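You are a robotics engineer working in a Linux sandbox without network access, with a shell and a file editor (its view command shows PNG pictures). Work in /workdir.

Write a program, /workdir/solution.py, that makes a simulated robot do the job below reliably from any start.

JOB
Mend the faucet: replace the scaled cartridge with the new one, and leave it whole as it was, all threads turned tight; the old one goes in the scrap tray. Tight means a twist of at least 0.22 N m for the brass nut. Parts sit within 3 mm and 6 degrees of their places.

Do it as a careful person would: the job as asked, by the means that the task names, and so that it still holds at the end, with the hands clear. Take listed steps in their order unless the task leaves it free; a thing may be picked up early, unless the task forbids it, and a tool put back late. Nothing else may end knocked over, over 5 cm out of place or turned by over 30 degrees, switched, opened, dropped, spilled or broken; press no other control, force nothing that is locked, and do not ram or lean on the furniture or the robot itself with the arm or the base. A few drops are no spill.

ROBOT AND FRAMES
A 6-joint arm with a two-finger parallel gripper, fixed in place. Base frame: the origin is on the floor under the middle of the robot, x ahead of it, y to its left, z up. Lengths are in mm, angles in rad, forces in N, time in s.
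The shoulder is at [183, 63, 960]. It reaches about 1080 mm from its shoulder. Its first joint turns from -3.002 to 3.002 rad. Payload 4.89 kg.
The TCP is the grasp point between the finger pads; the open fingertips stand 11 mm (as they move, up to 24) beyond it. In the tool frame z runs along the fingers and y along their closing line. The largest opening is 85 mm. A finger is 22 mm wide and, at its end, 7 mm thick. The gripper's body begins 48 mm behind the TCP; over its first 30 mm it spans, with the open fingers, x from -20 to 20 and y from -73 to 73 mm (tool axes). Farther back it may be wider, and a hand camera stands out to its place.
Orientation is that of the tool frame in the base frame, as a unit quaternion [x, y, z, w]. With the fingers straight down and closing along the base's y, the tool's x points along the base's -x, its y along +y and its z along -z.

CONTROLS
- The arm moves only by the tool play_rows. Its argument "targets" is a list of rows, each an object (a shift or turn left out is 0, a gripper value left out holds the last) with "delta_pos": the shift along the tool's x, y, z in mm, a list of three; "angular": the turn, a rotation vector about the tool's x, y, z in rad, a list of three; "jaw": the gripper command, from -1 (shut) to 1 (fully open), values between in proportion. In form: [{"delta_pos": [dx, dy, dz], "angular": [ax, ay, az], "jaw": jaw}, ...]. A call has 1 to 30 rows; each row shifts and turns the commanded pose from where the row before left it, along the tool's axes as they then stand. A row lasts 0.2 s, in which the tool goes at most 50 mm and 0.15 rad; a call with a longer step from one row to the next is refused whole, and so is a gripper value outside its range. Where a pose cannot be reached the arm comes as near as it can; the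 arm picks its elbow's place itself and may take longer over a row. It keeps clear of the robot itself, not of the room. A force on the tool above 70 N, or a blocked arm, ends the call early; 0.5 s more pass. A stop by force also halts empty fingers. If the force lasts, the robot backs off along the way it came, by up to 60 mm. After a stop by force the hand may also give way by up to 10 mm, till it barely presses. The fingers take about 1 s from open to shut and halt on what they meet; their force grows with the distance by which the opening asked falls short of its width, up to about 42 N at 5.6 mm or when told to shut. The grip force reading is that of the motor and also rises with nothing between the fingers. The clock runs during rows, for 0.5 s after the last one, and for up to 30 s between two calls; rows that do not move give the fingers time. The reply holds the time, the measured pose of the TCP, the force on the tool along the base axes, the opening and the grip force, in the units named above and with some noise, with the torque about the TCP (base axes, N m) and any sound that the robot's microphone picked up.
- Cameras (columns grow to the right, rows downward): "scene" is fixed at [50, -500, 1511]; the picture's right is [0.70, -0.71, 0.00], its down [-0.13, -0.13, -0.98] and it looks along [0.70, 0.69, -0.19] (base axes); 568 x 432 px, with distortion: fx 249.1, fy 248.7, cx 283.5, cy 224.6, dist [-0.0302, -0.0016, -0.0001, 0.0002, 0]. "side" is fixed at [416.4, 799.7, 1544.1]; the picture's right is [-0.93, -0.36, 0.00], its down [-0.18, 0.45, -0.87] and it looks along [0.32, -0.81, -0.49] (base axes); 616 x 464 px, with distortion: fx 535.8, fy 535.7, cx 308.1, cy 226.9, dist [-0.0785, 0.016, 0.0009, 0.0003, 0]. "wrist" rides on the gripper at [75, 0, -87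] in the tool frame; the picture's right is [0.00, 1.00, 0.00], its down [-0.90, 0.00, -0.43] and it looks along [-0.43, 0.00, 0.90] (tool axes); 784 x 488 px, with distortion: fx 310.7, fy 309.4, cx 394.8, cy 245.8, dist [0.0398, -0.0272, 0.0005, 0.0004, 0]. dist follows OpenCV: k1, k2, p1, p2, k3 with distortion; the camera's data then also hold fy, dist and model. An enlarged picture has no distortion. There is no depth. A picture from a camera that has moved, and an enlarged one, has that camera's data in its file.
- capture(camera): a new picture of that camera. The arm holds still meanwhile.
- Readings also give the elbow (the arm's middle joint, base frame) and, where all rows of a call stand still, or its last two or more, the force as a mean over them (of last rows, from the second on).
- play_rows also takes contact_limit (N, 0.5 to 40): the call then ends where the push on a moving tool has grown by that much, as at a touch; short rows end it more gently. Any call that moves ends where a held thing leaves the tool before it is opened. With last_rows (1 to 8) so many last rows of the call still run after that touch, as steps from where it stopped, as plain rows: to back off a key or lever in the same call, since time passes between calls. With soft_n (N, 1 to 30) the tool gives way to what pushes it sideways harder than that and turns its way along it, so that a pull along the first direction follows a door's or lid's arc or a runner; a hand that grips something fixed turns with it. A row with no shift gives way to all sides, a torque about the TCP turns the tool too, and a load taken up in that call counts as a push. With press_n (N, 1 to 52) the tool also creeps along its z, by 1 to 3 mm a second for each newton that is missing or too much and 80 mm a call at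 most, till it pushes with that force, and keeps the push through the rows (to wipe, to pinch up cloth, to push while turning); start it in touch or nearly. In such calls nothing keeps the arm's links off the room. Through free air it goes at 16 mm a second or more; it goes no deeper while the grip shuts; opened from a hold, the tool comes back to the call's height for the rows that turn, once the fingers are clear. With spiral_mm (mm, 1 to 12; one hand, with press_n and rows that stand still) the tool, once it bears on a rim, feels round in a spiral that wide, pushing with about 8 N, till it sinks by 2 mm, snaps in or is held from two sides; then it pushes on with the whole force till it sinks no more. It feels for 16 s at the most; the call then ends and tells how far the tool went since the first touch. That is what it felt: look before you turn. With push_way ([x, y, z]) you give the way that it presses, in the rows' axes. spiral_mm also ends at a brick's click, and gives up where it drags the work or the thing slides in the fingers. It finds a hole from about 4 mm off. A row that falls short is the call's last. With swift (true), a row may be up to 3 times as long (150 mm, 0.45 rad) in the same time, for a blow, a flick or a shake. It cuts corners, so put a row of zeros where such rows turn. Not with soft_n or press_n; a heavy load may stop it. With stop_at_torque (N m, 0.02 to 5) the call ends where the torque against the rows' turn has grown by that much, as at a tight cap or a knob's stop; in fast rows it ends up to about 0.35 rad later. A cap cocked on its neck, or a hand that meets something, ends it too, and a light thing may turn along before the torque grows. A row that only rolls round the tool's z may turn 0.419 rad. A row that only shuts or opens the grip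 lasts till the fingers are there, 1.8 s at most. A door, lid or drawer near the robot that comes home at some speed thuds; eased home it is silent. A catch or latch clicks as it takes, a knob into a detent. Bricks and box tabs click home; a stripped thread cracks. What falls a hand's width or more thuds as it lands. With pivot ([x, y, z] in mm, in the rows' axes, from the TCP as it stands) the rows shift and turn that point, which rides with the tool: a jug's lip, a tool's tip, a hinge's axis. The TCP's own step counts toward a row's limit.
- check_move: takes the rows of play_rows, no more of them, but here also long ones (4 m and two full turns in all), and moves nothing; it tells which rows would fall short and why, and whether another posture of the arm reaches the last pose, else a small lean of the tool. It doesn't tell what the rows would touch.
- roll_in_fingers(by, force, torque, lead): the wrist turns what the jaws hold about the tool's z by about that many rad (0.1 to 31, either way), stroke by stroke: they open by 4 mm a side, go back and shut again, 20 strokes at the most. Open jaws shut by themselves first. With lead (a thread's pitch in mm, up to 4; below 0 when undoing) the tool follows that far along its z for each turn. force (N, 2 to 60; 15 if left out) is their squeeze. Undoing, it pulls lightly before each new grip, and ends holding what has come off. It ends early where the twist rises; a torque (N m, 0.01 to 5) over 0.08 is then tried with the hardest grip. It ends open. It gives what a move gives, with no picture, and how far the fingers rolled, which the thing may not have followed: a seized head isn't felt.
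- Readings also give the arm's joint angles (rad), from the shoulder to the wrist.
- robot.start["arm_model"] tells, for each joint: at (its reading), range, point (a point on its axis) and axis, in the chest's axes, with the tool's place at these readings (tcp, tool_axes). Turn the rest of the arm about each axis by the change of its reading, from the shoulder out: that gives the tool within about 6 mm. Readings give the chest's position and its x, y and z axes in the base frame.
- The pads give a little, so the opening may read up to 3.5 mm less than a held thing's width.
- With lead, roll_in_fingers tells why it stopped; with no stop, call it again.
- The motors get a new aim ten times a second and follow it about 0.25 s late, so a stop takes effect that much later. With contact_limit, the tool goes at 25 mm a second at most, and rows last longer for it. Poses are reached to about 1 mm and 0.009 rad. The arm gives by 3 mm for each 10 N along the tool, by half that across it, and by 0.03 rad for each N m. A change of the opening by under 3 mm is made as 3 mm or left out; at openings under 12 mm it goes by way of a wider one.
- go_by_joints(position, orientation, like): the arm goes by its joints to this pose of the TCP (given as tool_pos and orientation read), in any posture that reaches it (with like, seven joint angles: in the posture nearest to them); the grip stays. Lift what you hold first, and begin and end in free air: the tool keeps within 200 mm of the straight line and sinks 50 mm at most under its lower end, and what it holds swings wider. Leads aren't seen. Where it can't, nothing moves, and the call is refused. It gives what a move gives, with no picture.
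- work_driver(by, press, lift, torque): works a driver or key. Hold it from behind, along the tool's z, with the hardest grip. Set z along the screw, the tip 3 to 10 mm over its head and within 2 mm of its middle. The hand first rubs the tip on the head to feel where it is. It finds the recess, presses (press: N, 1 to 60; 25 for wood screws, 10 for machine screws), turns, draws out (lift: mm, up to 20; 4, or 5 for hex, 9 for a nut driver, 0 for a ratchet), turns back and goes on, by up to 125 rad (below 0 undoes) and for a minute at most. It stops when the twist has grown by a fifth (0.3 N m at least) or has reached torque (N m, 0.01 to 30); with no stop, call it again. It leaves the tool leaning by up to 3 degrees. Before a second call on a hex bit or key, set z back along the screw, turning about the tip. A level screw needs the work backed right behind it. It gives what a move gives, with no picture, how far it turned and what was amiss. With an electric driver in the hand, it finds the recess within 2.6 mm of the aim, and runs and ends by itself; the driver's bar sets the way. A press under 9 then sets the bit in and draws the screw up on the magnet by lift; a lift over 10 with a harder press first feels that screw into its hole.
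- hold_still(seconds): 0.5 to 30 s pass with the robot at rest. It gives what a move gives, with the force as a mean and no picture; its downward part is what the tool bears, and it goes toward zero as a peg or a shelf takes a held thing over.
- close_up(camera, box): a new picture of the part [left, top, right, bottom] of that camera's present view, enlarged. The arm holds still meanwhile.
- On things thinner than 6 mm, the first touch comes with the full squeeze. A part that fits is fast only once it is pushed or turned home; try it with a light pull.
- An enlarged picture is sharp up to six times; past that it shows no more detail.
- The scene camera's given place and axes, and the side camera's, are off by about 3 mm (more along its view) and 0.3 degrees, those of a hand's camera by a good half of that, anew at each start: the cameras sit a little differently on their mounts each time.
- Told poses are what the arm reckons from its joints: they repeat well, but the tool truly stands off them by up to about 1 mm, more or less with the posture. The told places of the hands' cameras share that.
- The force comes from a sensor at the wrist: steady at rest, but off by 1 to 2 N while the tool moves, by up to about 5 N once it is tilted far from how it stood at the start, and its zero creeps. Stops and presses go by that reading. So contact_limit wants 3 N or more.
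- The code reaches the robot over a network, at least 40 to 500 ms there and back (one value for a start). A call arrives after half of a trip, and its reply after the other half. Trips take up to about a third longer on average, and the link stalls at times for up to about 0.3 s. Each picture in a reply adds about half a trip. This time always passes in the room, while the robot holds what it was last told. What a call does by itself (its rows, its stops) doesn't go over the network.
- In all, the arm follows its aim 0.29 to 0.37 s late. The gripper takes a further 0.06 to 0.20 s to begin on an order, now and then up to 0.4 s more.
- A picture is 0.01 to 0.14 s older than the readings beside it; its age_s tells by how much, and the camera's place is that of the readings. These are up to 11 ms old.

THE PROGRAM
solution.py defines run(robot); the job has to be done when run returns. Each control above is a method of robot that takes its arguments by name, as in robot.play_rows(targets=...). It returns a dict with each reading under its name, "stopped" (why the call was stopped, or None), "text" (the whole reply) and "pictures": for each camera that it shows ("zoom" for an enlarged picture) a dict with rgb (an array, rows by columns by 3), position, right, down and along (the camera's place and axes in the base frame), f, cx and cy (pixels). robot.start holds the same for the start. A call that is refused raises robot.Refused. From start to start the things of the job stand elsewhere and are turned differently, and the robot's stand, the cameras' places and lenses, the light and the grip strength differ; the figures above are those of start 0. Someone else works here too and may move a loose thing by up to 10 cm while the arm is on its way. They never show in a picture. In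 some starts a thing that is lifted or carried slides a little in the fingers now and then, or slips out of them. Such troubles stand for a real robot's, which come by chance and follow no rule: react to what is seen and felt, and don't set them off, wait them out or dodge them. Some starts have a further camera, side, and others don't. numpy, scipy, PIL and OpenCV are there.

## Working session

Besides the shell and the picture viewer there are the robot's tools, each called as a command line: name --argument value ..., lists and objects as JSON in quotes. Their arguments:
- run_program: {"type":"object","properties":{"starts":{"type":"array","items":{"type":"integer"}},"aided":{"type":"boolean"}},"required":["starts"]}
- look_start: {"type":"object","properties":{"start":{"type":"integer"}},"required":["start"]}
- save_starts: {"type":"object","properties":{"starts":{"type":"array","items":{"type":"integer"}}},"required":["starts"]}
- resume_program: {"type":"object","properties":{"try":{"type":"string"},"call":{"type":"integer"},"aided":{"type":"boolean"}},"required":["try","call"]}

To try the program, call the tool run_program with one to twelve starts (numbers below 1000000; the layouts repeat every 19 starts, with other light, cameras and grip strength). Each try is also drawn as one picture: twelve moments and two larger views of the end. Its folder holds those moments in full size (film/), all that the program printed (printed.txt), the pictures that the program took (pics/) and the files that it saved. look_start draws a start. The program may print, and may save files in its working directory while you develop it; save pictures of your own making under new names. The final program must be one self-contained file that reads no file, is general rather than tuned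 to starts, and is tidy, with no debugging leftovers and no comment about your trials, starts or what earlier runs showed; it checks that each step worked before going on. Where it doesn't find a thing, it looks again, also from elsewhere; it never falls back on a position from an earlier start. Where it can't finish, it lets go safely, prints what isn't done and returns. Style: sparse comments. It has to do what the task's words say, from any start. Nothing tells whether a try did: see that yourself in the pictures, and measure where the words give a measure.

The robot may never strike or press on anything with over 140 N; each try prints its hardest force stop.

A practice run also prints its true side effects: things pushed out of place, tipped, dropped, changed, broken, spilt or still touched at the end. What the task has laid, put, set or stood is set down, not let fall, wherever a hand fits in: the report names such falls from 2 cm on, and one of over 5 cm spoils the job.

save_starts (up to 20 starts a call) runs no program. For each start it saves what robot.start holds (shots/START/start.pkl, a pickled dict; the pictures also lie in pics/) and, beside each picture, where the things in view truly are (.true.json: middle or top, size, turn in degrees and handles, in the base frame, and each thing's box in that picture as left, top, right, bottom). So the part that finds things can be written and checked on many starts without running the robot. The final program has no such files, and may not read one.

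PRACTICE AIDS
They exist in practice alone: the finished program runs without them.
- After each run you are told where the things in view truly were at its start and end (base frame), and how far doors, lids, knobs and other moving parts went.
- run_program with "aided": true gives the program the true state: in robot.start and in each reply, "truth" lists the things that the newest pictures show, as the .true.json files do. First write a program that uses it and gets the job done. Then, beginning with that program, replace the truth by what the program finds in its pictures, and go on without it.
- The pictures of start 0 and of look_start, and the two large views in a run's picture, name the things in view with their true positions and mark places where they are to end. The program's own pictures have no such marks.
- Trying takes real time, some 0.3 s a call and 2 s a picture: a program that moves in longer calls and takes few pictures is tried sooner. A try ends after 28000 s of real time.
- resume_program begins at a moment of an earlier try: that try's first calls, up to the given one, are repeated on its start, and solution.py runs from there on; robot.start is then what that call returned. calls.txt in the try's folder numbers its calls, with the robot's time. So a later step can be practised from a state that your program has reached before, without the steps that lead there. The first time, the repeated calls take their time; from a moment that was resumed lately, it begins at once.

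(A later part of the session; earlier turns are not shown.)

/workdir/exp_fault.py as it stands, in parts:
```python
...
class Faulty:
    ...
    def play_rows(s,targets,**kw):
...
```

```bash
cd /workdir; cat src/a_geo.py; ls runs | tail -5; cat runs/033*/printed.txt
```

```text
"""Replaces a faucet's cartridge, guided by the wrist camera and the wrist's force sensor."""
from contextlib import suppress
from functools import cached_property, partial
from itertools import islice, product

import cv2
import numpy as np
from scipy.optimize import least_squares
from scipy.spatial.transform import Rotation

UP = np.array([0.0, 0.0, 1.0])


def unit(angle):
    return np.stack([np.cos(angle), np.sin(angle), 0.0 * angle], -1)


def heading(v):
    return np.arctan2(v[..., 1], v[..., 0])


def wrap(angle, period=2 * np.pi):
    return (angle + period / 2) % period - period / 2


def turned(rotvec):
    return Rotation.from_rotvec(rotvec).as_matrix()


def facing(yaw, pitch=0.0):
    """Tool axes with the fingers down and the camera's side toward yaw; pitch raises the camera."""
    return turned(yaw * UP) @ turned([0, -pitch, 0]) * [1, -1, -1]


def at(xy, z):
    return np.array([xy[0], xy[1], z], float)


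def apart(a, b):
    return np.hypot(a[..., 0] - b[..., 0], a[..., 1] - b[..., 1])


def lattice(xs, ys, z=0.0):
    return np.dstack(np.broadcast_arrays(*np.meshgrid(xs, ys), float(z)))


class Pose:
    def __init__(self, pos, axes=np.eye(3)):
        self.pos, self.axes = np.array(pos, float), np.array(axes, float)

    def __mul__(self, other):
        return Pose(self.place(other.pos), self.axes @ other.axes)

    def __add__(self, shift):
        return Pose(self.pos + shift, self.axes)

    def inverse(self):
        return Pose(-self.pos @ self.axes, self.axes.T)

    def place(self, points):
        return self.pos + points @ self.axes.T

    def local(self, points):
        return (points - self.pos) @ self.axes

    def back(self, distance):
        return self + -distance * self.axes[:, 2]

    def spun(self, angle):
        return Pose(self.pos, self.axes @ turned(angle * UP))

    def level_with(self, z):
        return Pose(at(self.pos, z), self.axes)

    @property
    def tilt(self):
        return np.arccos(np.clip(self.axes[2, 2], -1, 1))


class Block:
    """An obstacle: a box whose plan is grown by a radius."""

    def __init__(self, pose, half, radius=0.0):
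        self.pose, self.half, self.radius = pose, np.array(half, float), radius

    def moved(self, pose):
        return Block(pose * self.pose, self.half, self.radius)

    def corners(self):
        return self.pose.place(np.array(list(product((-1, 1), repeat=3))) * (self.half + [self.radius, self.radius, 0]))

    def gap(self, points):
        out = np.abs(self.pose.local(points)) - self.half
        sideways = np.hypot(*np.maximum(np.moveaxis(out[..., :2], -1, 0), 0)) + np.minimum(out[..., :2].max(-1), 0)
        return np.maximum(sideways - self.radius, out[..., 2] * (HEIGHT_WEIGHT if abs(self.pose.axes[2, 2]) > 0.99 else 1))


HEIGHT_WEIGHT, ROUNDING = 3, 2.2
AROUND, PITCHES = np.arange(0, 360, 30), np.arange(-180, 180, 15)


def fingertip(opening):
    return np.interp(opening, [10, 25, 40, 55, 70, 85], [24.4, 24.1, 22.5, 20.1, 16.4, 11])


def hand_points(closed, opened):
    """The outside of the hand in the tool frame, while its fingers sweep between two openings."""
    tip, inner, outer = fingertip(closed), closed / 2, opened / 2
    fingers = [(inner, tip), (outer + 7, tip), (outer + 13, tip - 7), (outer + 13, tip - 22), (outer + 14, tip - 37),
               (outer + 33, tip - 44), (72, -70), (20, -50)]
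    points = [(x, side * y, z) for y, z in fingers for x in (-11, 0, 11) for side in (-1, 1)]
    fittings = [(-20, -50), (20, -50), (-55, -85), (-55, -120), (65, -95), (88, -85), (98, -106)]
    points += [(x, y, z) for x, z in fittings for y in (-14, 14)]
    points += [r * unit(k * np.pi / 4) + z * UP for r, z in ((39, -104), (39, -150), (50, -200), (65, -250)) for k in range(8)]
    return np.array(points, float)


def grasps(width, azimuths, pitches, band, bite=7.5):
    """Tool poses in a part's frame; the leading corner of the fingers reaches the far end of the band on its axis."""
    poses = []
    for azimuth, pitch in product(np.radians(azimuths), np.radians(pitches)):
        corner = bite * abs(np.cos(pitch)) + 11 * abs(np.sin(pitch))
        centre = band[0] + corner if np.cos(pitch) > 0 else band[1] - corner
        poses.append(Pose(centre * UP, facing(azimuth, pitch)).back(fingertip(width) - bite))
    return poses


class Part:
    """A solid of revolution, given by its profile (r, z), with its foot at the origin and its axis along z."""

    def __init__(self, name, profile, creases, seat=0, width=0, holds=(), sides=48, handle=None):
        self.name, self.seat, self.width, self.sides, self.handle = name, seat, width, sides, handle
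        self.hub = Part(name, profile, creases) if handle else self
        self.period = 2 * np.pi / (1 if handle else sides)
        profile = np.array(profile, float)
        self.radius, self.height = profile.max(0)
        self.middle = self.height / 2 * UP
        endwise = [Pose(self.middle, np.column_stack([unit(angle - side * np.pi / 2), side * UP, -unit(angle)]))
                   for angle in np.radians((90, 270) if handle else AROUND + 15) for side in (-1, 1)]
        self.holds = [*holds, *(hold.back(fingertip(self.height) + self.radius - 25) for hold in endwise)]
        self.righting = [hold for hold in holds if abs(hold.tilt - np.radians(105 if handle else 135)) < 0.1]
        self.blocks = [Block(Pose(self.middle), self.middle, self.radius)] + [handle] * bool(handle)
        self.section = np.zeros((400, 160), np.uint8)
        cv2.fillPoly(self.section, [np.int32(np.round(profile * 5 + [0, 10]))], 1)
        self.section = cv2.erode(self.section, np.ones((3, 3), np.uint8))
        samples = []
        for a, b, first, second in self.lines(profile, creases):
            length = np.linalg.norm(b - a)
            count = max(1, round(length / 3))
            samples += [(a + (b - a) * (i + 0.5) / count, (b - a) / length, first, second) for i in range(count)]
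        self.points, self.tangents, self.first, self.second = np.moveaxis(samples, 1, 0)
        self.corners = np.vstack([block.corners() for block in self.blocks])

    def lines(self, profile, creases):
        """The mesh's edges, each with the normals of its two faces. Creases show from every side."""
        def spun(rz, k):
            return rz[0] * unit(2 * np.pi * k / self.sides) + rz[1] * UP

        faces = (np.roll(profile, -1, 0) - profile)[:, ::-1] * [1, -1]
        for i, (vertex, following) in enumerate(zip(profile, np.roll(profile, -1, 0))):
            stride = 1 if self.sides < 48 or vertex[0] > 15 else 2
            for k in range(0, self.sides, stride) if vertex[0] else ():
                pair = spun(faces[i - 1], k + stride / 2), spun(faces[i], k + stride / 2)
                yield spun(vertex, k), spun(vertex, k + stride), *((UP, -UP) if i in creases else pair)
            for k in range(self.sides) if faces[i][0] > 1.5 else ():
                yield spun(vertex, k), spun(following, k), spun(faces[i], k - 0.5), spun(faces[i], k + 0.5)
        if self.handle:
            (x, y, z), frame = self.handle.half - ROUNDING, self.handle.pose
            for a, b, angle in product((-1, 1), (-1, 1), np.radians([0, 30, 60, 90])):
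                before, out, after = unit(np.clip(angle + np.radians([-15, 0, 15]), 0, np.pi / 2))[:, :2] * [a, b]
                long = np.array([[0, 1, 0], [0, 0, 1]]), [-x, a * y, b * z], [x, a * y, b * z]
                end = np.array([[1, 0, 0], [0, 0, 1]]), [x, -y, b * z], [x, y, b * z]
                for plane, *corners in (long, end)[:1 + (a > 0)]:
                    yield *frame.place(corners + ROUNDING * out @ plane), *[before, after] @ plane @ frame.axes.T

    def solid(self, p):
        pitch = 2 * np.pi / self.sides
        r = np.hypot(p[..., 0], p[..., 1]) * np.cos(np.arctan2(p[..., 1], p[..., 0]) % pitch - pitch / 2) / np.cos(pitch / 2)
        inside = self.section[np.clip(p[..., 2] * 5 + 10.5, 0, 399).astype(int), np.minimum(r * 5 + 0.5, 159).astype(int)] > 0
        return inside | (self.handle.gap(p) < -1) if self.handle else inside

    def outline(self, view, pose):
        """The points of the edges that show in a view, and the edges' normals in the picture."""
        sight = pose.local(view.pose.pos) - self.points
        edge = np.flatnonzero((sight * self.first).sum(1) * (sight * self.second).sum(1) < 0)
        sight = sight[edge] / np.linalg.norm(sight[edge], axis=1, keepdims=True)
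        rays = pose.place(self.points[edge, None] + sight[:, None] * np.geomspace(0.8, 60, 30)[:, None])
        hidden = np.any([part.solid(place.local(rays)) for part, place in [(self, pose), *view.screens]], axis=2)
        edge = edge[~(hidden.any(0) if (~hidden.any(0)).sum() > 20 else hidden[0])]
        points = pose.place(self.points[edge])
        pixels = view.pixel(points)
        way = view.pixel(pose.place(self.points[edge] + self.tangents[edge])) - pixels
        length = np.linalg.norm(way, axis=1)
        keep = np.flatnonzero(length > 0.4 * length.max())
        crowded = np.triu(apart(pixels[keep], pixels[keep, None]) < 0.6 * length.max(), 1)
        keep = keep[~crowded.any(0)]
        return points[keep], way[keep, ::-1] * [1, -1] / length[keep, None]

    def span(self, hold):
        return self.height if abs(hold.axes[2, 1]) > 0.7 else self.width

    def rests(self, hold):
        """Ranks of attitudes to put it down in, the most upright first. From 35 degrees the lever tips onto its foot by itself."""
        tilts = np.radians([0, 35, 90, 180] if self.handle else [0, 90, 180])
        return [[turned(lean * hold.axes[:, 1]) for lean in {-tilt, tilt}] for tilt in tilts] + [[facing(0) @ hold.axes.T]]

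    def centred(self, axes, middle):
        return Pose(middle - axes @ self.middle, axes)

    def resting(self, axes, spot):
        """The pose with these axes that has the middle above the spot and the lowest point level with it."""
        return Pose(spot - at(axes @ self.middle, (self.points @ axes[2]).min()), axes)

    def attitudes(self):
        """The ways that it can lie on a flat top."""
        if self.handle:
            rests = [np.eye(3), turned([0, -0.11, 0]) @ turned([np.pi, 0, 0])]
            rests += [turned([0, 0.15, 0]) @ turned([roll, 0, 0]) for roll in (-np.pi / 2, np.pi / 2)]
            return [turned(yaw * UP) @ rest for rest in rests for yaw in np.arange(0, 6.28, 0.07)]
        side = turned([0, np.pi / 2, 0]) @ turned(np.pi / self.sides * UP)
        ends = [np.eye(3), turned([np.pi, 0, 0])][:1 + (self.height < 50)]
        spins = np.arange(0, self.period, 0.14)
        return [turned(yaw * UP) @ end for end in ends for yaw in spins] + [turned(yaw * UP) @ side for yaw in np.arange(0, 6.28, 0.1)]


CARTRIDGE = dict(profile=[(0, 0), (16, 0), (17.3, 1.5), (17.3, 32), (16.2, 33.5), (12, 33.5), (12, 53.8), (11, 55), (5, 55), (5, 72.5), (4, 74), (0, 74)],
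                 creases=[5], seat=78, width=23.6, holds=grasps(23.6, AROUND, PITCHES[abs(PITCHES) <= 90], (38, 60)))
BODY = Part('faucet', [(17.8, 0), (26, 0), (26, 34), (20.5, 34), (20.5, 52), (17.8, 52)], [], seat=60)
OLD = Part('scaled cartridge', **CARTRIDGE)
NEW = Part('new cartridge', **CARTRIDGE)
NUT = Part('brass nut', [(21.5, 0), (23.9, 0), (24, 19.4), (23.5, 23), (12.5, 23), (12.7, 15.5), (21.5, 15.5)], [0, 1, 3, 4, 5],
           seat=96, width=46.4, holds=grasps(46.4, AROUND + 15, PITCHES, (4, 19)), sides=12)
DOME = Part('dome', [(25, 0), (27.5, 0), (27.4, 24.5), (24, 30.8), (17, 32), (13.4, 32), (13.4, 30), (21, 29.5), (25, 24)], [0, 1, 5],
            seat=94, width=54.8, holds=grasps(54.8, AROUND, PITCHES, (5, 26)))
LEVER = Part('lever', [(0, 17), (6.8, 17), (6.8, 0), (20, 0), (20, 20.4), (16.7, 25.5), (0, 25.5)], [2, 3, 5],
             seat=135, width=40, handle=Block(Pose([49.9, 0, 27], turned([0, -0.19, 0])), [36.6, 6.8, 3.3]),
             holds=[hold for hold in grasps(40, (0, 180), PITCHES, (3, 21)) if hold.pos[0] < 11]
             + grasps(40, (90, 270), (-135, -75, 75, 135), (-9.5, 15.5), bite=5))
032_start117
032_start118
032_start119
032_start120
033_start117
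hold [589.3, 490.5, 1065.3] [2.3, 0.9, 21.5] [-0.05, 0.02, 0.01] 
up [589.3, 490.5, 1065.3] [2.5, 0.8, 19.6] [-0.02, 0.0, 0.01] 
up [589.3, 490.6, 1065.3] [2.6, 1.1, 18.1] [-0.04, -0.01, 0.01] 
up [589.3, 490.6, 1065.3] [2.5, 0.9, 17.9] [-0.02, -0.01, 0.01] 
up [589.3, 490.6, 1065.3] [2.6, 0.8, 16.0] [0.0, -0.01, 0.02] 
up [589.3, 490.6, 1065.3] [2.5, 1.2, 14.1] [-0.05, -0.03, 0.01] 
up [589.3, 490.6, 1065.3] [2.8, 1.1, 12.0] [-0.04, -0.01, 0.01] 
up [589.3, 490.6, 1065.3] [2.6, 1.0, 10.1] [-0.03, -0.04, -0.01] 
up [589.3, 490.6, 1065.3] [2.7, 1.1, 10.1] [-0.04, -0.01, -0.01] 
up [589.3, 490.6, 1065.3] [2.7, 1.0, 8.1] [-0.03, -0.03, -0.01] 
up [589.3, 490.6, 1065.4] [2.9, 1.1, 6.4] [-0.06, -0.02, -0.01] 
up [589.3, 490.6, 1065.4] [2.9, 1.4, 4.4] [-0.09, -0.03, -0.01] 
```

```bash
cd /workdir; sed -n 305,365p runs/032_start117/calls.txt | cut -c1-220; cat hl.sh; grep -n -i "snap\|pop" runs/032_start117/log.txt | cut -c1-400 | head -30
```

```text
305 587.3 s play_rows
306 591.6 s play_rows
307 593.0 s play_rows
308 594.6 s play_rows
309 596.5 s play_rows
310 600.7 s play_rows
311 602.1 s play_rows
312 603.5 s play_rows
313 604.9 s play_rows
314 606.3 s play_rows
315 608.9 s play_rows
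316 610.4 s play_rows
317 612.9 s play_rows
318 614.3 s play_rows
319 615.7 s play_rows
320 617.2 s play_rows
321 618.6 s play_rows
322 621.4 s play_rows
323 622.8 s play_rows
324 625.5 s play_rows
325 626.9 s play_rows
326 628.3 s play_rows
327 629.8 s play_rows
328 631.1 s play_rows
329 634.0 s play_rows
330 635.4 s play_rows
331 636.8 s play_rows
332 638.5 s play_rows
333 641.4 s play_rows
334 642.6 s play_rows
335 644.6 s play_rows
336 644.7 s close_up
337 646.0 s play_rows
338 647.3 s play_rows
339 647.4 s close_up
340 649.1 s play_rows
341 649.2 s close_up
342 655.2 s play_rows
343 658.3 s play_rows
344 658.5 s close_up
345 659.7 s play_rows
346 662.5 s play_rows
347 664.8 s play_rows
348 669.8 s play_rows
349 671.6 s play_rows
350 672.6 s play_rows
351 673.6 s play_rows
352 673.7 s close_up
353 675.3 s play_rows
354 679.6 s play_rows
355 680.9 s play_rows
356 682.5 s play_rows
357 684.3 s play_rows
358 688.5 s play_rows
359 689.9 s play_rows
360 691.3 s play_rows
361 692.8 s play_rows
362 694.1 s play_rows
363 696.8 s play_rows
364 698.2 s play_rows
365 700.8 s play_rows
# hl.sh run from-pattern nlines
sed -n "/$2/,\$p" runs/$1/log.txt | grep -v "^ *#[0-9]* [0-9]*r \|picture\|> release\|> check_hold\|> confirm\|> search\|> let_go\|> choose_hold\|slab_motion\|< confirm\|! remove\|! fit\|! scrap\|> look_twice\|< locate (\|> pick\|< inspect" | sed 's/^ *//; s/  */ /g; s/expected.*//' | awk '/^TRUE/{k=$2 $3; if(k!=pk && p) print p; p=$0; pk=k; next} {if(p) print p; p=""; pk=""; print}' | cut -c1-130 | head -${3:-40}
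74:       #45 21r {'contact_limit': 40} t=74.1 p=[589.9, 491.4, 1082.8] F=[0.2, 0.4, -1.6] Tz=-0.01 op=40.0 gf=42.8 j6=1.337 ['heard: pop']
540:     #314 3r  t=606.3 p=[589.3, 490.7, 1065.1] F=[2.2, 0.8, 21.3] Tz=0.02 op=0.0 gf=32.8 j6=1.351 ['heard: snap']
541:     #315 9r  t=608.9 p=[588.7, 490.8, 1066.7] F=[0.2, 0.2, -0.1] Tz=0.0 op=0.0 gf=35.1 j6=1.353 ['heard: pop']
549:     #321 3r  t=618.6 p=[588.9, 490.2, 1064.4] F=[-1.0, -3.5, 23.2] Tz=0.03 op=0.0 gf=33.0 j6=1.351 ['heard: snap']
550:     #322 10r  t=621.4 p=[589.3, 491.3, 1066.9] F=[-0.4, 0.4, -0.1] Tz=0.01 op=0.0 gf=34.7 j6=1.353 ['heard: pop']
558:     #328 3r  t=631.1 p=[589.1, 490.5, 1064.4] F=[-0.5, 0.0, 23.6] Tz=0.01 op=0.0 gf=33.1 j6=1.351 ['heard: snap']
559:     #329 10r  t=634.0 p=[588.8, 490.9, 1066.4] F=[-0.2, 0.0, -0.2] Tz=0.0 op=0.0 gf=34.9 j6=1.353 ['heard: pop']
625:     #362 3r  t=694.1 p=[589.6, 490.6, 1065.1] F=[-0.6, 0.1, 21.6] Tz=0.01 op=0.0 gf=33.2 j6=1.351 ['heard: snap']
626:     #363 9r  t=696.8 p=[589.7, 490.8, 1066.4] F=[-0.2, 0.2, 0.2] Tz=0.01 op=0.0 gf=31.4 j6=1.351 ['heard: pop']
634:     #369 3r  t=706.5 p=[589.7, 490.5, 1064.1] F=[-1.2, -0.3, 23.8] Tz=0.01 op=0.0 gf=33.4 j6=1.349 ['heard: snap']
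635:     #370 10r  t=709.3 p=[589.3, 490.6, 1066.3] F=[0.2, 0.0, 0.0] Tz=0.0 op=0.0 gf=31.3 j6=1.351 ['heard: pop']
643:     #376 3r  t=719.0 p=[589.3, 490.2, 1064.5] F=[-1.1, 0.4, 23.6] Tz=0.02 op=0.0 gf=33.1 j6=1.349 ['heard: snap']
644:     #377 10r  t=721.8 p=[589.5, 491.0, 1066.1] F=[-0.2, 0.4, 0.1] Tz=0.01 op=0.0 gf=31.3 j6=1.351 ['heard: pop']
702:     #406 3r  t=772.5 p=[589.8, 490.6, 1065.2] F=[-0.9, 0.1, 22.3] Tz=0.02 op=0.0 gf=33.0 j6=1.353 ['heard: snap']
```

```bash
cd /workdir; cat > solution.py <<'EOF'
import numpy as np
def run(robot):
    def p(tag,rows):
        r=robot.play_rows(targets=rows); print(tag,r['tool_pos'],r['wrist_force'],r['torque'],r.get('heard') or '')
    p('hold',[{}]*10)
    for i in range(16): p('up',[{'delta_pos':[0,0,-0.8]}])
    p('up',[{'delta_pos':[0,0,-4]}]*3)
    p('down',[{'delta_pos':[0,0,1]}]*12)
    for i in range(6): p('dn',[{'delta_pos':[0,0,0.8]}])
EOF
```

```text
(no output)
```

resume_program --try "runs/032_start117" --call 314

```text
start 117: the program ran to its end; ended at 636 s after 25 calls; force stops 0; side effects: faucet lever is still touched; picture: runs/034_start117/film.png
truly, at the start (base frame, mm): new cartridge middle [721.0, 461.0, 917.0], turned -66.0 degrees; faucet dome middle [590.0, 492.0, 990.0], turned -45.0 degrees; faucet lever middle [566.0, 515.0, 1034.0], turned -45.0 degrees; scaled cartridge middle [590.0, 492.0, 995.0], turned -45.0 degrees; scrap tray top [357.0, 704.0, 884.0], turned 45.0 degrees
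truly, at the end (base frame, mm): new cartridge middle [590.0, 491.0, 995.0], turned 69.0 degrees; faucet dome middle [590.0, 491.0, 990.0], turned -45.0 degrees; faucet lever middle [567.0, 516.0, 1034.0], turned -47.0 degrees; scaled cartridge middle [364.0, 711.0, 921.0], turned -30.0 degrees; scrap tray top [357.0, 704.0, 884.0], turned 45.0 degrees; kitchen faucet middle [544.0, 537.0, 942.0], turned -45.0 degrees; toe kick panel middle [686.0, 658.0, 888.0], turned -45.0 degrees; left batten screw middle [837.0, 484.0, 910.0], slid to 22.0 (shut 0.0, open 22.0); charged battery gauge button middle [708.0, 772.0, 895.0], slid to -0.0 (shut 0.0, open 2.0); left cleat screw middle [917.0, 549.0, 932.0], slid to 0.0 (shut 0.0, open 22.0); scrap tray middle [357.0, 704.0, 894.0], turned 45.0 degrees; salvaged batten middle [912.0, 403.0, 899.0], turned -47.0 degrees; glue block middle [537.0, 820.0, 897.0], turned -40.0 degrees; charged battery middle [740.0, 826.0, 906.0], turned -138.0 degrees; hanging cleat middle [990.0, 481.0, 899.0], turned -43.0 degrees; glue gun trigger middle [961.0, 738.0, 1015.0], slid to -0.0 (shut 0.0, open 12.0)
truly, parts that move: left batten screw slides from 0 (shut) to 22 (open) mm: 22 at the start, 22 to 22 on the way, 22 at the end; charged battery gauge button slides from 0 (shut) to 2 (open) mm: -0 at the start, -0 to -0 on the way, -0 at the end; left cleat screw slides from 0 (shut) to 22 (open) mm: 0 at the start, 0 to 0 on the way, 0 at the end; glue gun trigger slides from 0 (shut) to 12 (open) mm: -0 at the start, -0 to -0 on the way, -0 at the end
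hold [589.3, 490.5, 1065.3] [2.3, 0.9, 21.5] [-0.05, 0.02, 0.01] 
up [589.3, 490.5, 1065.3] [2.5, 0.8, 19.6] [-0.02, 0.0, 0.01] 
up [589.3, 490.6, 1065.3] [2.6, 1.1, 18.1] [-0.04, -0.01, 0.01] 
up [589.3, 490.6, 1065.3] [2.5, 0.9, 17.9] [-0.02, -0.01, 0.01] 
up [589.3, 490.6, 1065.3] [2.6, 0.8, 16.0] [0.0, -0.01, 0.02] 
up [589.3, 490.6, 1065.3] [2.5, 1.2, 14.1] [-0.05, -0.03, 0.01] 
up [589.3, 490.6, 1065.3] [2.8, 1.1, 12.0] [-0.04, -0.01, 0.01] 
up [589.3, 490.6, 1065.3] [2.6, 1.0, 10.1] [-0.03, -0.04, -0.01] 
up [589.3, 490.6, 1065.3] [2.7, 1.1, 10.1] [-0.04, -0.01, -0.01] 
up [589.3, 490.6, 1065.3] [2.7, 1.0, 8.1] [-0.03, -0.03, -0.01] 
up [589.3, 490.6, 1065.4] [2.9, 1.1, 6.4] [-0.06, -0.02, -0.01] 
up [589.3, 490.6, 1065.4] [2.9, 1.4, 4.4] [-0.09, -0.03, -0.01] 
up [589.3, 490.6, 1065.4] [2.6, 1.1, 4.5] [-0.06, -0.08, -0.02] 
up [588.8, 490.6, 1065.4] [1.6, 0.7, 2.6] [-0.09, -0.06, -0.01] 
up [588.9, 490.7, 1065.1] [-0.2, 0.7, 0.4] [-0.11, -0.03, 0.01] 
up [588.8, 490.7, 1066.3] [-0.4, 0.5, 0.3] [-0.08, -0.07, 0.01] 
up [588.9, 490.5, 1067.5] [-0.2, 0.7, -0.1] [-0.12, -0.04, 0.01] 
up [588.9, 490.7, 1079.0] [-0.1, 0.6, -0.6] [-0.08, -0.03, -0.03] 
down [588.8, 490.6, 1067.1] [-0.6, 0.1, 0.3] [-0.02, -0.11, 0.02] 
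dn [588.9, 490.6, 1065.9] [-0.8, 0.1, 0.1] [-0.01, -0.14, 0.02] 
dn [588.9, 490.6, 1066.0] [-0.7, 0.1, 0.2] [-0.02, -0.12, 0.01] 
dn [588.6, 490.4, 1065.3] [-0.6, 0.1, 1.1] [-0.01, -0.09, 0.02] 
dn [588.6, 490.4, 1065.3] [-0.6, 0.3, 2.8] [-0.01, -0.1, 0.01] 
dn [588.6, 490.4, 1065.3] [-0.6, 0.2, 4.7] [0.01, -0.08, 0.02] 
dn [588.6, 490.4, 1065.2] [-0.6, 0.2, 6.6] [0.0, -0.06, 0.02]
```

```bash
cd /workdir; cat > solution.py <<'EOF'
import numpy as np
def run(robot):
    def p(tag,rows):
        r=robot.play_rows(targets=rows); print(tag,r['tool_pos'],r['wrist_force'],r['torque'],r.get('heard') or '')
    p('fast',[{'delta_pos':[0,0,-1.45]}]*9)
    p('up',[{'delta_pos':[0,0,-4]}]*3)
EOF
```

```text
(no output)
```

resume_program --try "runs/032_start117" --call 314

```text
start 117: the program ran to its end; ended at 610 s after 2 calls; force stops 0; side effects: none; picture: runs/035_start117/film.png
truly, at the start (base frame, mm): new cartridge middle [721.0, 461.0, 917.0], turned -66.0 degrees; faucet dome middle [590.0, 492.0, 990.0], turned -45.0 degrees; faucet lever middle [566.0, 515.0, 1034.0], turned -45.0 degrees; scaled cartridge middle [590.0, 492.0, 995.0], turned -45.0 degrees; scrap tray top [357.0, 704.0, 884.0], turned 45.0 degrees
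truly, at the end (base frame, mm): new cartridge middle [590.0, 491.0, 995.0], turned 69.0 degrees; faucet dome middle [590.0, 491.0, 990.0], turned -45.0 degrees; faucet lever middle [566.0, 516.0, 1031.0], turned -46.0 degrees; scaled cartridge middle [364.0, 711.0, 921.0], turned -30.0 degrees; scrap tray top [357.0, 704.0, 884.0], turned 45.0 degrees; kitchen faucet middle [544.0, 537.0, 942.0], turned -45.0 degrees; toe kick panel middle [686.0, 658.0, 888.0], turned -45.0 degrees; left batten screw middle [837.0, 484.0, 910.0], slid to 22.0 (shut 0.0, open 22.0); charged battery gauge button middle [708.0, 772.0, 895.0], slid to -0.0 (shut 0.0, open 2.0); left cleat screw middle [917.0, 549.0, 932.0], slid to 0.0 (shut 0.0, open 22.0); scrap tray middle [357.0, 704.0, 894.0], turned 45.0 degrees; glue block middle [537.0, 820.0, 897.0], turned -40.0 degrees; salvaged batten middle [912.0, 403.0, 899.0], turned -47.0 degrees; charged battery middle [740.0, 826.0, 906.0], turned -138.0 degrees; middle cleat screw middle [990.0, 481.0, 932.0], slid to 0.0 (shut 0.0, open 22.0); hanging cleat middle [990.0, 481.0, 899.0], turned -43.0 degrees
truly, parts that move: left batten screw slides from 0 (shut) to 22 (open) mm: 22 at the start, 22 to 22 on the way, 22 at the end; charged battery gauge button slides from 0 (shut) to 2 (open) mm: -0 at the start, -0 to -0 on the way, -0 at the end; left cleat screw slides from 0 (shut) to 22 (open) mm: 0 at the start, 0 to 0 on the way, 0 at the end; glue gun trigger slides from 0 (shut) to 12 (open) mm: -0 at the start, -0 to -0 on the way, -0 at the end; middle cleat screw slides from 0 (shut) to 22 (open) mm: 0 at the start, 0 to 0 on the way, 0 at the end
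fast [588.7, 490.7, 1066.7] [0.2, 0.2, -0.1] [-0.04, 0.0, 0.0] pop
up [588.6, 490.6, 1078.9] [-0.3, 0.8, 0.0] [-0.12, -0.07, 0.01]
```

```bash
cd /workdir; cat > solution.py <<'EOF'
import numpy as np
def run(robot):
    def p(tag,rows):
        r=robot.play_rows(targets=rows); print(tag,r['tool_pos'],r['wrist_force'],r['torque'],r.get('heard') or '')
    p('slow',[{'delta_pos':[0,0,-0.45]}]*30)
    p('up',[{'delta_pos':[0,0,-4]}]*3)
EOF
```

```text
(no output)
```

resume_program --try "runs/032_start117" --call 314

```text
start 117: the program ran to its end; ended at 615 s after 2 calls; force stops 0; side effects: none; picture: runs/036_start117/film.png
truly, at the start (base frame, mm): new cartridge middle [721.0, 461.0, 917.0], turned -66.0 degrees; faucet dome middle [590.0, 492.0, 990.0], turned -45.0 degrees; faucet lever middle [566.0, 515.0, 1034.0], turned -45.0 degrees; scaled cartridge middle [590.0, 492.0, 995.0], turned -45.0 degrees; scrap tray top [357.0, 704.0, 884.0], turned 45.0 degrees
truly, at the end (base frame, mm): new cartridge middle [590.0, 491.0, 995.0], turned 69.0 degrees; faucet dome middle [590.0, 491.0, 990.0], turned -45.0 degrees; faucet lever middle [566.0, 517.0, 1031.0], turned -46.0 degrees; scaled cartridge middle [364.0, 711.0, 921.0], turned -30.0 degrees; scrap tray top [357.0, 704.0, 884.0], turned 45.0 degrees; kitchen faucet middle [544.0, 537.0, 942.0], turned -45.0 degrees; toe kick panel middle [686.0, 658.0, 888.0], turned -45.0 degrees; left batten screw middle [837.0, 484.0, 910.0], slid to 22.0 (shut 0.0, open 22.0); charged battery gauge button middle [708.0, 772.0, 895.0], slid to -0.0 (shut 0.0, open 2.0); left cleat screw middle [917.0, 549.0, 932.0], slid to 0.0 (shut 0.0, open 22.0); scrap tray middle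 [357.0, 704.0, 894.0], turned 45.0 degrees; glue block middle [537.0, 820.0, 897.0], turned -40.0 degrees; salvaged batten middle [912.0, 403.0, 899.0], turned -47.0 degrees; charged battery middle [740.0, 826.0, 906.0], turned -138.0 degrees; middle cleat screw middle [990.0, 481.0, 932.0], slid to 0.0 (shut 0.0, open 22.0); hanging cleat middle [990.0, 481.0, 899.0], turned -43.0 degrees
truly, parts that move: left batten screw slides from 0 (shut) to 22 (open) mm: 22 at the start, 22 to 22 on the way, 22 at the end; charged battery gauge button slides from 0 (shut) to 2 (open) mm: -0 at the start, -0 to -0 on the way, -0 at the end; left cleat screw slides from 0 (shut) to 22 (open) mm: 0 at the start, 0 to 0 on the way, 0 at the end; glue gun trigger slides from 0 (shut) to 12 (open) mm: -0 at the start, -0 to -0 on the way, -0 at the end; middle cleat screw slides from 0 (shut) to 22 (open) mm: 0 at the start, 0 to 0 on the way, 0 at the end
slow [588.7, 490.7, 1069.1] [0.0, 0.4, -0.3] [-0.06, -0.01, 0.01] pop
up [588.7, 490.6, 1081.2] [-0.1, 0.6, -0.1] [-0.1, -0.03, 0.0]
```

```bash
cd /workdir; cat > solution.py <<'EOF'
import numpy as np
def run(robot):
    def p(tag,rows):
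        r=robot.play_rows(targets=rows); print(tag,r['tool_pos'],r['wrist_force'],r['torque'],r.get('heard') or '')
    p('hold',[{}]*10)
    p('fast',[{'delta_pos':[0,0,-1.45]}]*9)
    p('up',[{'delta_pos':[0,0,-4]}]*3)
EOF
```

```text
(no output)
```

resume_program --try "runs/032_start117" --call 314

```text
start 117: the program ran to its end; ended at 613 s after 3 calls; force stops 0; side effects: none; picture: runs/037_start117/film.png
truly, at the start (base frame, mm): new cartridge middle [721.0, 461.0, 917.0], turned -66.0 degrees; faucet dome middle [590.0, 492.0, 990.0], turned -45.0 degrees; faucet lever middle [566.0, 515.0, 1034.0], turned -45.0 degrees; scaled cartridge middle [590.0, 492.0, 995.0], turned -45.0 degrees; scrap tray top [357.0, 704.0, 884.0], turned 45.0 degrees
truly, at the end (base frame, mm): new cartridge middle [590.0, 491.0, 995.0], turned 69.0 degrees; faucet dome middle [590.0, 491.0, 990.0], turned -45.0 degrees; faucet lever middle [566.0, 516.0, 1031.0], turned -46.0 degrees; scaled cartridge middle [364.0, 711.0, 921.0], turned -30.0 degrees; scrap tray top [357.0, 704.0, 884.0], turned 45.0 degrees; kitchen faucet middle [544.0, 537.0, 942.0], turned -45.0 degrees; toe kick panel middle [686.0, 658.0, 888.0], turned -45.0 degrees; left batten screw middle [837.0, 484.0, 910.0], slid to 22.0 (shut 0.0, open 22.0); charged battery gauge button middle [708.0, 772.0, 895.0], slid to -0.0 (shut 0.0, open 2.0); left cleat screw middle [917.0, 549.0, 932.0], slid to 0.0 (shut 0.0, open 22.0); scrap tray middle [357.0, 704.0, 894.0], turned 45.0 degrees; glue block middle [537.0, 820.0, 897.0], turned -40.0 degrees; salvaged batten middle [912.0, 403.0, 899.0], turned -47.0 degrees; charged battery middle [740.0, 826.0,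 906.0], turned -138.0 degrees; middle cleat screw middle [990.0, 481.0, 932.0], slid to 0.0 (shut 0.0, open 22.0); hanging cleat middle [990.0, 481.0, 899.0], turned -43.0 degrees
truly, parts that move: left batten screw slides from 0 (shut) to 22 (open) mm: 22 at the start, 22 to 22 on the way, 22 at the end; charged battery gauge button slides from 0 (shut) to 2 (open) mm: -0 at the start, -0 to -0 on the way, -0 at the end; left cleat screw slides from 0 (shut) to 22 (open) mm: 0 at the start, 0 to 0 on the way, 0 at the end; glue gun trigger slides from 0 (shut) to 12 (open) mm: -0 at the start, -0 to -0 on the way, -0 at the end; middle cleat screw slides from 0 (shut) to 22 (open) mm: 0 at the start, 0 to 0 on the way, 0 at the end
hold [589.3, 490.5, 1065.3] [2.3, 0.9, 21.5] [-0.05, 0.02, 0.01] 
fast [588.7, 490.6, 1066.9] [-0.5, 0.0, 0.0] [-0.01, -0.09, -0.01] pop
up [588.5, 490.3, 1079.0] [-0.1, 0.3, -0.9] [-0.04, -0.04, 0.0]
```

```bash
cd /workdir; cat > solution.py <<'EOF'
import numpy as np
def run(robot):
    def p(tag,rows):
        r=robot.play_rows(targets=rows); print(tag,r['tool_pos'],r['wrist_force'],r['torque'],r.get('heard') or '')
    for i in range(16): p('up',[{'delta_pos':[0,0,-0.8]}])
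    p('up',[{'delta_pos':[0,0,-4]}]*3)
EOF
```

```text
(no output)
```

resume_program --try "runs/032_start117" --call 314

```text
start 117: the program ran to its end; ended at 624 s after 17 calls; force stops 0; side effects: none; picture: runs/038_start117/film.png
truly, at the start (base frame, mm): new cartridge middle [721.0, 461.0, 917.0], turned -66.0 degrees; faucet dome middle [590.0, 492.0, 990.0], turned -45.0 degrees; faucet lever middle [566.0, 515.0, 1034.0], turned -45.0 degrees; scaled cartridge middle [590.0, 492.0, 995.0], turned -45.0 degrees; scrap tray top [357.0, 704.0, 884.0], turned 45.0 degrees
truly, at the end (base frame, mm): new cartridge middle [590.0, 491.0, 995.0], turned 69.0 degrees; faucet dome middle [590.0, 491.0, 990.0], turned -45.0 degrees; faucet lever middle [567.0, 516.0, 1034.0], turned -47.0 degrees; scaled cartridge middle [364.0, 711.0, 921.0], turned -30.0 degrees; scrap tray top [357.0, 704.0, 884.0], turned 45.0 degrees; kitchen faucet middle [544.0, 537.0, 942.0], turned -45.0 degrees; toe kick panel middle [686.0, 658.0, 888.0], turned -45.0 degrees; left batten screw middle [837.0, 484.0, 910.0], slid to 22.0 (shut 0.0, open 22.0); charged battery gauge button middle [708.0, 772.0, 895.0], slid to -0.0 (shut 0.0, open 2.0); left cleat screw middle [917.0, 549.0, 932.0], slid to 0.0 (shut 0.0, open 22.0); scrap tray middle [357.0, 704.0, 894.0], turned 45.0 degrees; glue block middle [537.0, 820.0, 897.0], turned -40.0 degrees; salvaged batten middle [912.0, 403.0, 899.0], turned -47.0 degrees; charged battery middle [740.0, 826.0, 906.0], turned -138.0 degrees; middle cleat screw middle [990.0, 481.0, 932.0], slid to 0.0 (shut 0.0, open 22.0); hanging cleat middle [990.0, 481.0, 899.0], turned -43.0 degrees
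truly, parts that move: left batten screw slides from 0 (shut) to 22 (open) mm: 22 at the start, 22 to 22 on the way, 22 at the end; charged battery gauge button slides from 0 (shut) to 2 (open) mm: -0 at the start, -0 to -0 on the way, -0 at the end; left cleat screw slides from 0 (shut) to 22 (open) mm: 0 at the start, 0 to 0 on the way, 0 at the end; glue gun trigger slides from 0 (shut) to 12 (open) mm: -0 at the start, -0 to -0 on the way, -0 at the end; middle cleat screw slides from 0 (shut) to 22 (open) mm: 0 at the start, 0 to 0 on the way, 0 at the end
up [589.3, 490.5, 1065.3] [2.4, 1.0, 19.8] [-0.04, -0.01, 0.01] 
up [589.3, 490.6, 1065.3] [2.6, 1.0, 17.9] [-0.03, 0.0, 0.01] 
up [589.3, 490.6, 1065.3] [2.6, 1.2, 17.9] [-0.04, 0.0, 0.02] 
up [589.3, 490.6, 1065.3] [2.5, 1.0, 15.9] [-0.02, -0.02, 0.02] 
up [589.3, 490.6, 1065.3] [2.5, 1.1, 13.7] [-0.04, -0.03, 0.02] 
up [589.3, 490.6, 1065.3] [2.4, 1.0, 11.9] [-0.03, -0.05, 0.01] 
up [589.3, 490.6, 1065.3] [2.8, 1.1, 10.1] [-0.04, -0.01, -0.01] 
up [589.3, 490.6, 1065.3] [2.5, 1.0, 10.1] [-0.03, -0.04, 0.0] 
up [589.3, 490.6, 1065.3] [2.7, 1.2, 8.3] [-0.06, -0.04, -0.01] 
up [589.3, 490.6, 1065.4] [2.7, 1.1, 6.4] [-0.04, -0.05, -0.01] 
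up [589.3, 490.6, 1065.4] [2.5, 1.3, 4.3] [-0.07, -0.1, -0.02] 
up [589.3, 490.6, 1065.4] [2.8, 1.3, 4.4] [-0.08, -0.06, -0.01] 
up [588.8, 490.6, 1065.4] [1.7, 0.4, 2.5] [-0.04, -0.05, -0.01] 
up [588.8, 490.7, 1065.2] [-0.4, 0.4, 0.4] [-0.08, -0.04, 0.0] 
up [588.9, 490.7, 1066.1] [-0.1, 0.7, -0.1] [-0.1, -0.04, 0.01] 
up [588.8, 490.7, 1067.4] [-0.6, 0.3, -0.4] [-0.05, -0.11, 0.01] 
up [588.8, 490.5, 1079.3] [-0.2, 0.1, 0.0] [-0.03, -0.05, -0.01]
```

```bash
cd /workdir; cat > solution.py <<'EOF'
import numpy as np
def run(robot):
    def p(tag,rows):
        r=robot.play_rows(targets=rows); print(tag,r['tool_pos'],r['wrist_force'],r['torque'],r.get('heard') or '')
    for i in range(8): p('up',[{'delta_pos':[0,0,-1.6]}])
    p('up',[{'delta_pos':[0,0,-4]}]*3)
EOF
```

```text
(no output)
```

resume_program --try "runs/032_start117" --call 314

```text
start 117: the program ran to its end; ended at 616 s after 9 calls; force stops 0; side effects: none; picture: runs/039_start117/film.png
truly, at the start (base frame, mm): new cartridge middle [721.0, 461.0, 917.0], turned -66.0 degrees; faucet dome middle [590.0, 492.0, 990.0], turned -45.0 degrees; faucet lever middle [566.0, 515.0, 1034.0], turned -45.0 degrees; scaled cartridge middle [590.0, 492.0, 995.0], turned -45.0 degrees; scrap tray top [357.0, 704.0, 884.0], turned 45.0 degrees
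truly, at the end (base frame, mm): new cartridge middle [590.0, 491.0, 995.0], turned 69.0 degrees; faucet dome middle [590.0, 491.0, 990.0], turned -45.0 degrees; faucet lever middle [567.0, 516.0, 1034.0], turned -47.0 degrees; scaled cartridge middle [364.0, 711.0, 921.0], turned -30.0 degrees; scrap tray top [357.0, 704.0, 884.0], turned 45.0 degrees; kitchen faucet middle [544.0, 537.0, 942.0], turned -45.0 degrees; toe kick panel middle [686.0, 658.0, 888.0], turned -45.0 degrees; left batten screw middle [837.0, 484.0, 910.0], slid to 22.0 (shut 0.0, open 22.0); charged battery gauge button middle [708.0, 772.0, 895.0], slid to -0.0 (shut 0.0, open 2.0); left cleat screw middle [917.0, 549.0, 932.0], slid to 0.0 (shut 0.0, open 22.0); scrap tray middle [357.0, 704.0, 894.0], turned 45.0 degrees; glue block middle [537.0, 820.0, 897.0], turned -40.0 degrees; salvaged batten middle [912.0, 403.0, 899.0], turned -47.0 degrees; charged battery middle [740.0, 826.0, 906.0], turned -138.0 degrees; middle cleat screw middle [990.0, 481.0, 932.0], slid to 0.0 (shut 0.0, open 22.0); hanging cleat middle [990.0, 481.0, 899.0], turned -43.0 degrees
truly, parts that move: left batten screw slides from 0 (shut) to 22 (open) mm: 22 at the start, 22 to 22 on the way, 22 at the end; charged battery gauge button slides from 0 (shut) to 2 (open) mm: -0 at the start, -0 to -0 on the way, -0 at the end; left cleat screw slides from 0 (shut) to 22 (open) mm: 0 at the start, 0 to 0 on the way, 0 at the end; glue gun trigger slides from 0 (shut) to 12 (open) mm: -0 at the start, -0 to -0 on the way, -0 at the end; middle cleat screw slides from 0 (shut) to 22 (open) mm: 0 at the start, 0 to 0 on the way, 0 at the end
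up [589.3, 490.6, 1065.3] [2.5, 1.1, 17.9] [-0.04, -0.02, 0.0] 
up [589.3, 490.6, 1065.3] [2.6, 1.1, 16.1] [-0.03, 0.0, 0.01] 
up [589.3, 490.6, 1065.3] [2.7, 1.2, 12.1] [-0.04, -0.02, 0.02] 
up [589.3, 490.6, 1065.3] [2.5, 1.0, 10.2] [-0.02, -0.04, 0.01] 
up [589.3, 490.6, 1065.4] [2.6, 1.2, 6.0] [-0.06, -0.06, 0.01] 
up [589.3, 490.6, 1065.4] [2.5, 1.2, 4.2] [-0.06, -0.1, -0.01] 
up [588.3, 490.9, 1065.3] [0.2, 0.7, 0.1] [-0.08, 0.01, 0.0] pop
up [588.5, 490.8, 1067.0] [-0.3, 0.3, -0.1] [-0.05, -0.05, 0.01] snap
up [588.3, 490.6, 1079.4] [-0.7, 0.0, -0.2] [0.0, -0.12, -0.01]
```

```bash
cd /workdir; cat > solution.py <<'EOF'
import numpy as np
def run(robot):
    def p(tag,rows):
        r=robot.play_rows(targets=rows); print(tag,r['tool_pos'],r['wrist_force'],r['torque'],r.get('heard') or '')
    for i in range(18): p('up',[{'delta_pos':[0,0,-0.8]}])
    p('up',[{'delta_pos':[0,0,-4]}]*3)
EOF
```

```text
(no output)
```

resume_program --try "runs/032_start117" --call 321

```text
start 117: the program ran to its end; ended at 638 s after 19 calls; force stops 0; side effects: none; picture: runs/040_start117/film.png
truly, at the start (base frame, mm): new cartridge middle [721.0, 461.0, 917.0], turned -66.0 degrees; faucet dome middle [590.0, 492.0, 990.0], turned -45.0 degrees; faucet lever middle [566.0, 515.0, 1034.0], turned -45.0 degrees; scaled cartridge middle [590.0, 492.0, 995.0], turned -45.0 degrees; scrap tray top [357.0, 704.0, 884.0], turned 45.0 degrees
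truly, at the end (base frame, mm): new cartridge middle [590.0, 491.0, 995.0], turned 69.0 degrees; faucet dome middle [590.0, 491.0, 990.0], turned -45.0 degrees; faucet lever middle [566.0, 516.0, 1031.0], turned -45.0 degrees; scaled cartridge middle [364.0, 711.0, 921.0], turned -30.0 degrees; scrap tray top [357.0, 704.0, 884.0], turned 45.0 degrees; kitchen faucet middle [544.0, 537.0, 942.0], turned -45.0 degrees; toe kick panel middle [686.0, 658.0, 888.0], turned -45.0 degrees; left batten screw middle [837.0, 484.0, 910.0], slid to 22.0 (shut 0.0, open 22.0); charged battery gauge button middle [708.0, 772.0, 895.0], slid to -0.0 (shut 0.0, open 2.0); left cleat screw middle [917.0, 549.0, 932.0], slid to 0.0 (shut 0.0, open 22.0); scrap tray middle [357.0, 704.0, 894.0], turned 45.0 degrees; glue block middle [537.0, 820.0, 897.0], turned -40.0 degrees; salvaged batten middle [912.0, 403.0, 899.0], turned -47.0 degrees; charged battery middle [740.0, 826.0, 906.0], turned -138.0 degrees; middle cleat screw middle [990.0, 481.0, 932.0], slid to 0.0 (shut 0.0, open 22.0); hanging cleat middle [990.0, 481.0, 899.0], turned -43.0 degrees
truly, parts that move: left batten screw slides from 0 (shut) to 22 (open) mm: 22 at the start, 22 to 22 on the way, 22 at the end; charged battery gauge button slides from 0 (shut) to 2 (open) mm: -0 at the start, -0 to -0 on the way, -0 at the end; left cleat screw slides from 0 (shut) to 22 (open) mm: 0 at the start, 0 to 0 on the way, 0 at the end; glue gun trigger slides from 0 (shut) to 12 (open) mm: -0 at the start, -0 to -0 on the way, -0 at the end; middle cleat screw slides from 0 (shut) to 22 (open) mm: 0 at the start, 0 to 0 on the way, 0 at the end
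up [588.8, 490.0, 1064.7] [-0.6, -3.4, 21.5] [0.04, 0.14, 0.03] 
up [588.8, 490.0, 1064.7] [-0.8, -3.3, 19.4] [0.02, 0.11, 0.03] 
up [588.8, 490.0, 1064.7] [-0.6, -3.3, 17.7] [0.01, 0.12, 0.03] 
up [588.8, 490.0, 1064.7] [-0.9, -3.4, 17.5] [0.03, 0.09, 0.03] 
up [588.8, 490.1, 1064.7] [-0.9, -3.2, 15.7] [0.01, 0.08, 0.03] 
up [588.9, 490.1, 1064.7] [-0.6, -3.3, 13.9] [0.03, 0.11, 0.04] 
up [588.9, 490.1, 1064.7] [-0.5, -3.4, 11.7] [0.05, 0.11, 0.05] 
up [588.9, 490.1, 1064.7] [-0.6, -3.4, 11.8] [0.03, 0.1, 0.04] 
up [588.9, 490.1, 1064.7] [-0.5, -3.3, 9.6] [0.01, 0.09, 0.04] 
up [588.9, 490.1, 1064.7] [-0.7, -3.2, 7.8] [0.0, 0.05, 0.05] 
up [588.9, 490.2, 1064.8] [-0.3, -3.2, 6.1] [0.0, 0.08, 0.05] 
up [589.1, 490.1, 1065.2] [-0.2, -3.4, 5.6] [-0.08, 0.04, 0.04] 
up [589.1, 490.2, 1065.2] [-0.2, -2.9, 4.5] [-0.02, 0.06, 0.04] 
up [589.3, 490.9, 1064.4] [-0.1, -0.6, 1.6] [-0.04, -0.08, 0.03] pop
up [589.3, 490.9, 1064.5] [-0.2, 0.0, 0.7] [0.0, -0.06, 0.01] 
up [589.2, 491.1, 1065.8] [-0.1, 0.1, 0.4] [-0.02, -0.04, 0.0] 
up [589.2, 491.1, 1066.6] [-0.1, 0.2, 0.4] [-0.03, -0.03, 0.0] 
up [589.2, 491.1, 1066.7] [-0.1, 0.3, 0.3] [-0.04, -0.05, 0.01] 
up [589.1, 491.0, 1079.4] [-0.6, 0.1, -0.3] [-0.03, -0.1, -0.01]
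```

```bash
cd /workdir; cat > solution.py <<'EOF'
import numpy as np
def run(robot):
    def p(tag,rows,**k):
        r=robot.play_rows(targets=rows,**k); print(tag,r['tool_pos'],r['wrist_force'][2],r.get('heard') or '',end=' | '); return r
    for i in range(8):
        r=p('UP',[{'delta_pos':[0,0,-30]}]); print()
        r=p('dn',[{'delta_pos':[0,0,(r['tool_pos'][2]-1065)/6]}]*6)
        while r['wrist_force'][2]<22: r=robot.play_rows(targets=[{'delta_pos':[0,0,1]}]*3); print(r['wrist_force'][2],r.get('heard') or '',end=' ')
    p('UP',[{'delta_pos':[0,0,-30]}])
EOF
```

```text
(no output)
```

resume_program --try "runs/032_start117" --call 321

```text
start 117: the program ran to its end; ended at 695 s after 53 calls; force stops 0; side effects: none; picture: runs/041_start117/film.png
truly, at the start (base frame, mm): new cartridge middle [721.0, 461.0, 917.0], turned -66.0 degrees; faucet dome middle [590.0, 492.0, 990.0], turned -45.0 degrees; faucet lever middle [566.0, 515.0, 1034.0], turned -45.0 degrees; scaled cartridge middle [590.0, 492.0, 995.0], turned -45.0 degrees; scrap tray top [357.0, 704.0, 884.0], turned 45.0 degrees
truly, at the end (base frame, mm): faucet dome middle [590.0, 491.0, 990.0], turned -45.0 degrees; faucet lever middle [564.0, 515.0, 1031.0], turned -42.0 degrees; scaled cartridge middle [364.0, 711.0, 921.0], turned -30.0 degrees; scrap tray top [357.0, 704.0, 884.0], turned 45.0 degrees; kitchen faucet middle [544.0, 537.0, 942.0], turned -45.0 degrees; toe kick panel middle [686.0, 658.0, 888.0], turned -45.0 degrees; left batten screw middle [837.0, 484.0, 910.0], slid to 22.0 (shut 0.0, open 22.0); charged battery gauge button middle [708.0, 772.0, 895.0], slid to -0.0 (shut 0.0, open 2.0); left cleat screw middle [917.0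, 549.0, 932.0], slid to 0.0 (shut 0.0, open 22.0); scrap tray middle [357.0, 704.0, 894.0], turned 45.0 degrees; glue block middle [537.0, 820.0, 897.0], turned -40.0 degrees; salvaged batten middle [912.0, 403.0, 899.0], turned -47.0 degrees; charged battery middle [740.0, 826.0, 906.0], turned -138.0 degrees; middle cleat screw middle [990.0, 481.0, 932.0], slid to 0.0 (shut 0.0, open 22.0); hanging cleat middle [990.0, 481.0, 899.0], turned -43.0 degrees
truly, parts that move: left batten screw slides from 0 (shut) to 22 (open) mm: 22 at the start, 22 to 22 on the way, 22 at the end; charged battery gauge button slides from 0 (shut) to 2 (open) mm: -0 at the start, -0 to -0 on the way, -0 at the end; left cleat screw slides from 0 (shut) to 22 (open) mm: 0 at the start, 0 to 0 on the way, 0 at the end; glue gun trigger slides from 0 (shut) to 12 (open) mm: -0 at the start, -0 to -0 on the way, -0 at the end; middle cleat screw slides from 0 (shut) to 22 (open) mm: 0 at the start, 0 to 0 on the way, 0 at the end
UP [588.8, 491.1, 1082.2] -0.3 pop | 
dn [589.1, 491.0, 1065.5] 1.5  | 5.0  10.6  16.5  22.1 snap UP [588.5, 490.7, 1083.3] -0.2 pop | 
dn [588.6, 490.6, 1065.7] 1.0  | 5.6  10.9  16.6  22.4 snap UP [588.2, 491.0, 1082.8] -0.2 pop | 
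dn [589.0, 491.0, 1065.7] 0.6  | 5.0  10.3  16.2  21.8 snap 27.7  UP [588.4, 491.0, 1080.5] -0.7 pop | 
dn [589.0, 490.9, 1065.0] 2.1  | 6.5  12.4  18.3 snap 23.9  UP [588.6, 490.6, 1082.1] -0.7 pop | 
dn [588.8, 490.9, 1065.7] 0.1  | 3.9  8.3  14.2  19.8 snap 25.5  UP [588.5, 491.4, 1080.3] -0.2 pop | 
dn [588.6, 491.2, 1066.3] 0.2  | 3.5  8.6  14.6  20.2 snap 25.9  UP [588.2, 490.7, 1080.5] -0.4 pop | 
dn [589.0, 490.5, 1065.3] 0.8  | 4.7  10.5  16.4  21.8 snap 27.8  UP [588.1, 491.4, 1080.4] -0.9 pop | 
dn [588.9, 491.4, 1065.6] 1.0  | 6.5  12.7  18.5 snap 24.1  UP [588.3, 490.7, 1082.2] -0.9 pop |
```

```bash
cd /workdir; cat > solution.py <<'EOF'
import numpy as np
def run(robot):
    S={'h':''}
    def p(rows,**k):
        r=robot.play_rows(targets=rows,**k); h=r.get('heard') or ''
        if h: print('%s@%.1f'%(h,r['wrist_force'][2]),end=' '); S['h']+=h
        S['r']=r; return r
    F=lambda: S['r']['wrist_force'][2]
    snapped=lambda: S['h'].rfind('snap')>S['h'].rfind('pop')
    def down():
        z=S['r']['tool_pos'][2]; p([{'delta_pos':[0,0,(z-1065)/6]}]*6)
    def press(step,rows,extra=0):
        down()
        while not snapped() and F()<45: p([{'delta_pos':[0,0,step]}]*rows)
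        while F()<extra: p([{'delta_pos':[0,0,1]}]*3)
    def reset():
        if snapped():
            down()
            while F()<22: p([{'delta_pos':[0,0,1]}]*3)
            print('reset',end=' '); p([{'delta_pos':[0,0,-30]}])
    def ease(fine):
        n=int((F()-8)/1.9)
        if n>0: p([{'delta_pos':[0,0,-1]}]*n)
        while F()>0.8: p([{'delta_pos':[0,0,-fine]}])
        p([{'delta_pos':[0,0,-1]}]*3); p([{'delta_pos':[0,0,-4]}]*3)
    p([{'delta_pos':[0,0,-30]}]); print()
    for name,fn in [('fine',lambda:(press(1,3),ease(0.5))),('slowin',lambda:(press(0.7,1),ease(0.5))),('hard',lambda:(press(1,3,40),ease(0.5)))]:
        for i in range(5):
            print(name,end=': '); fn(); print('OK' if snapped() else 'FAIL',end=' '); reset(); print()
EOF
```

```text
(no output)
```

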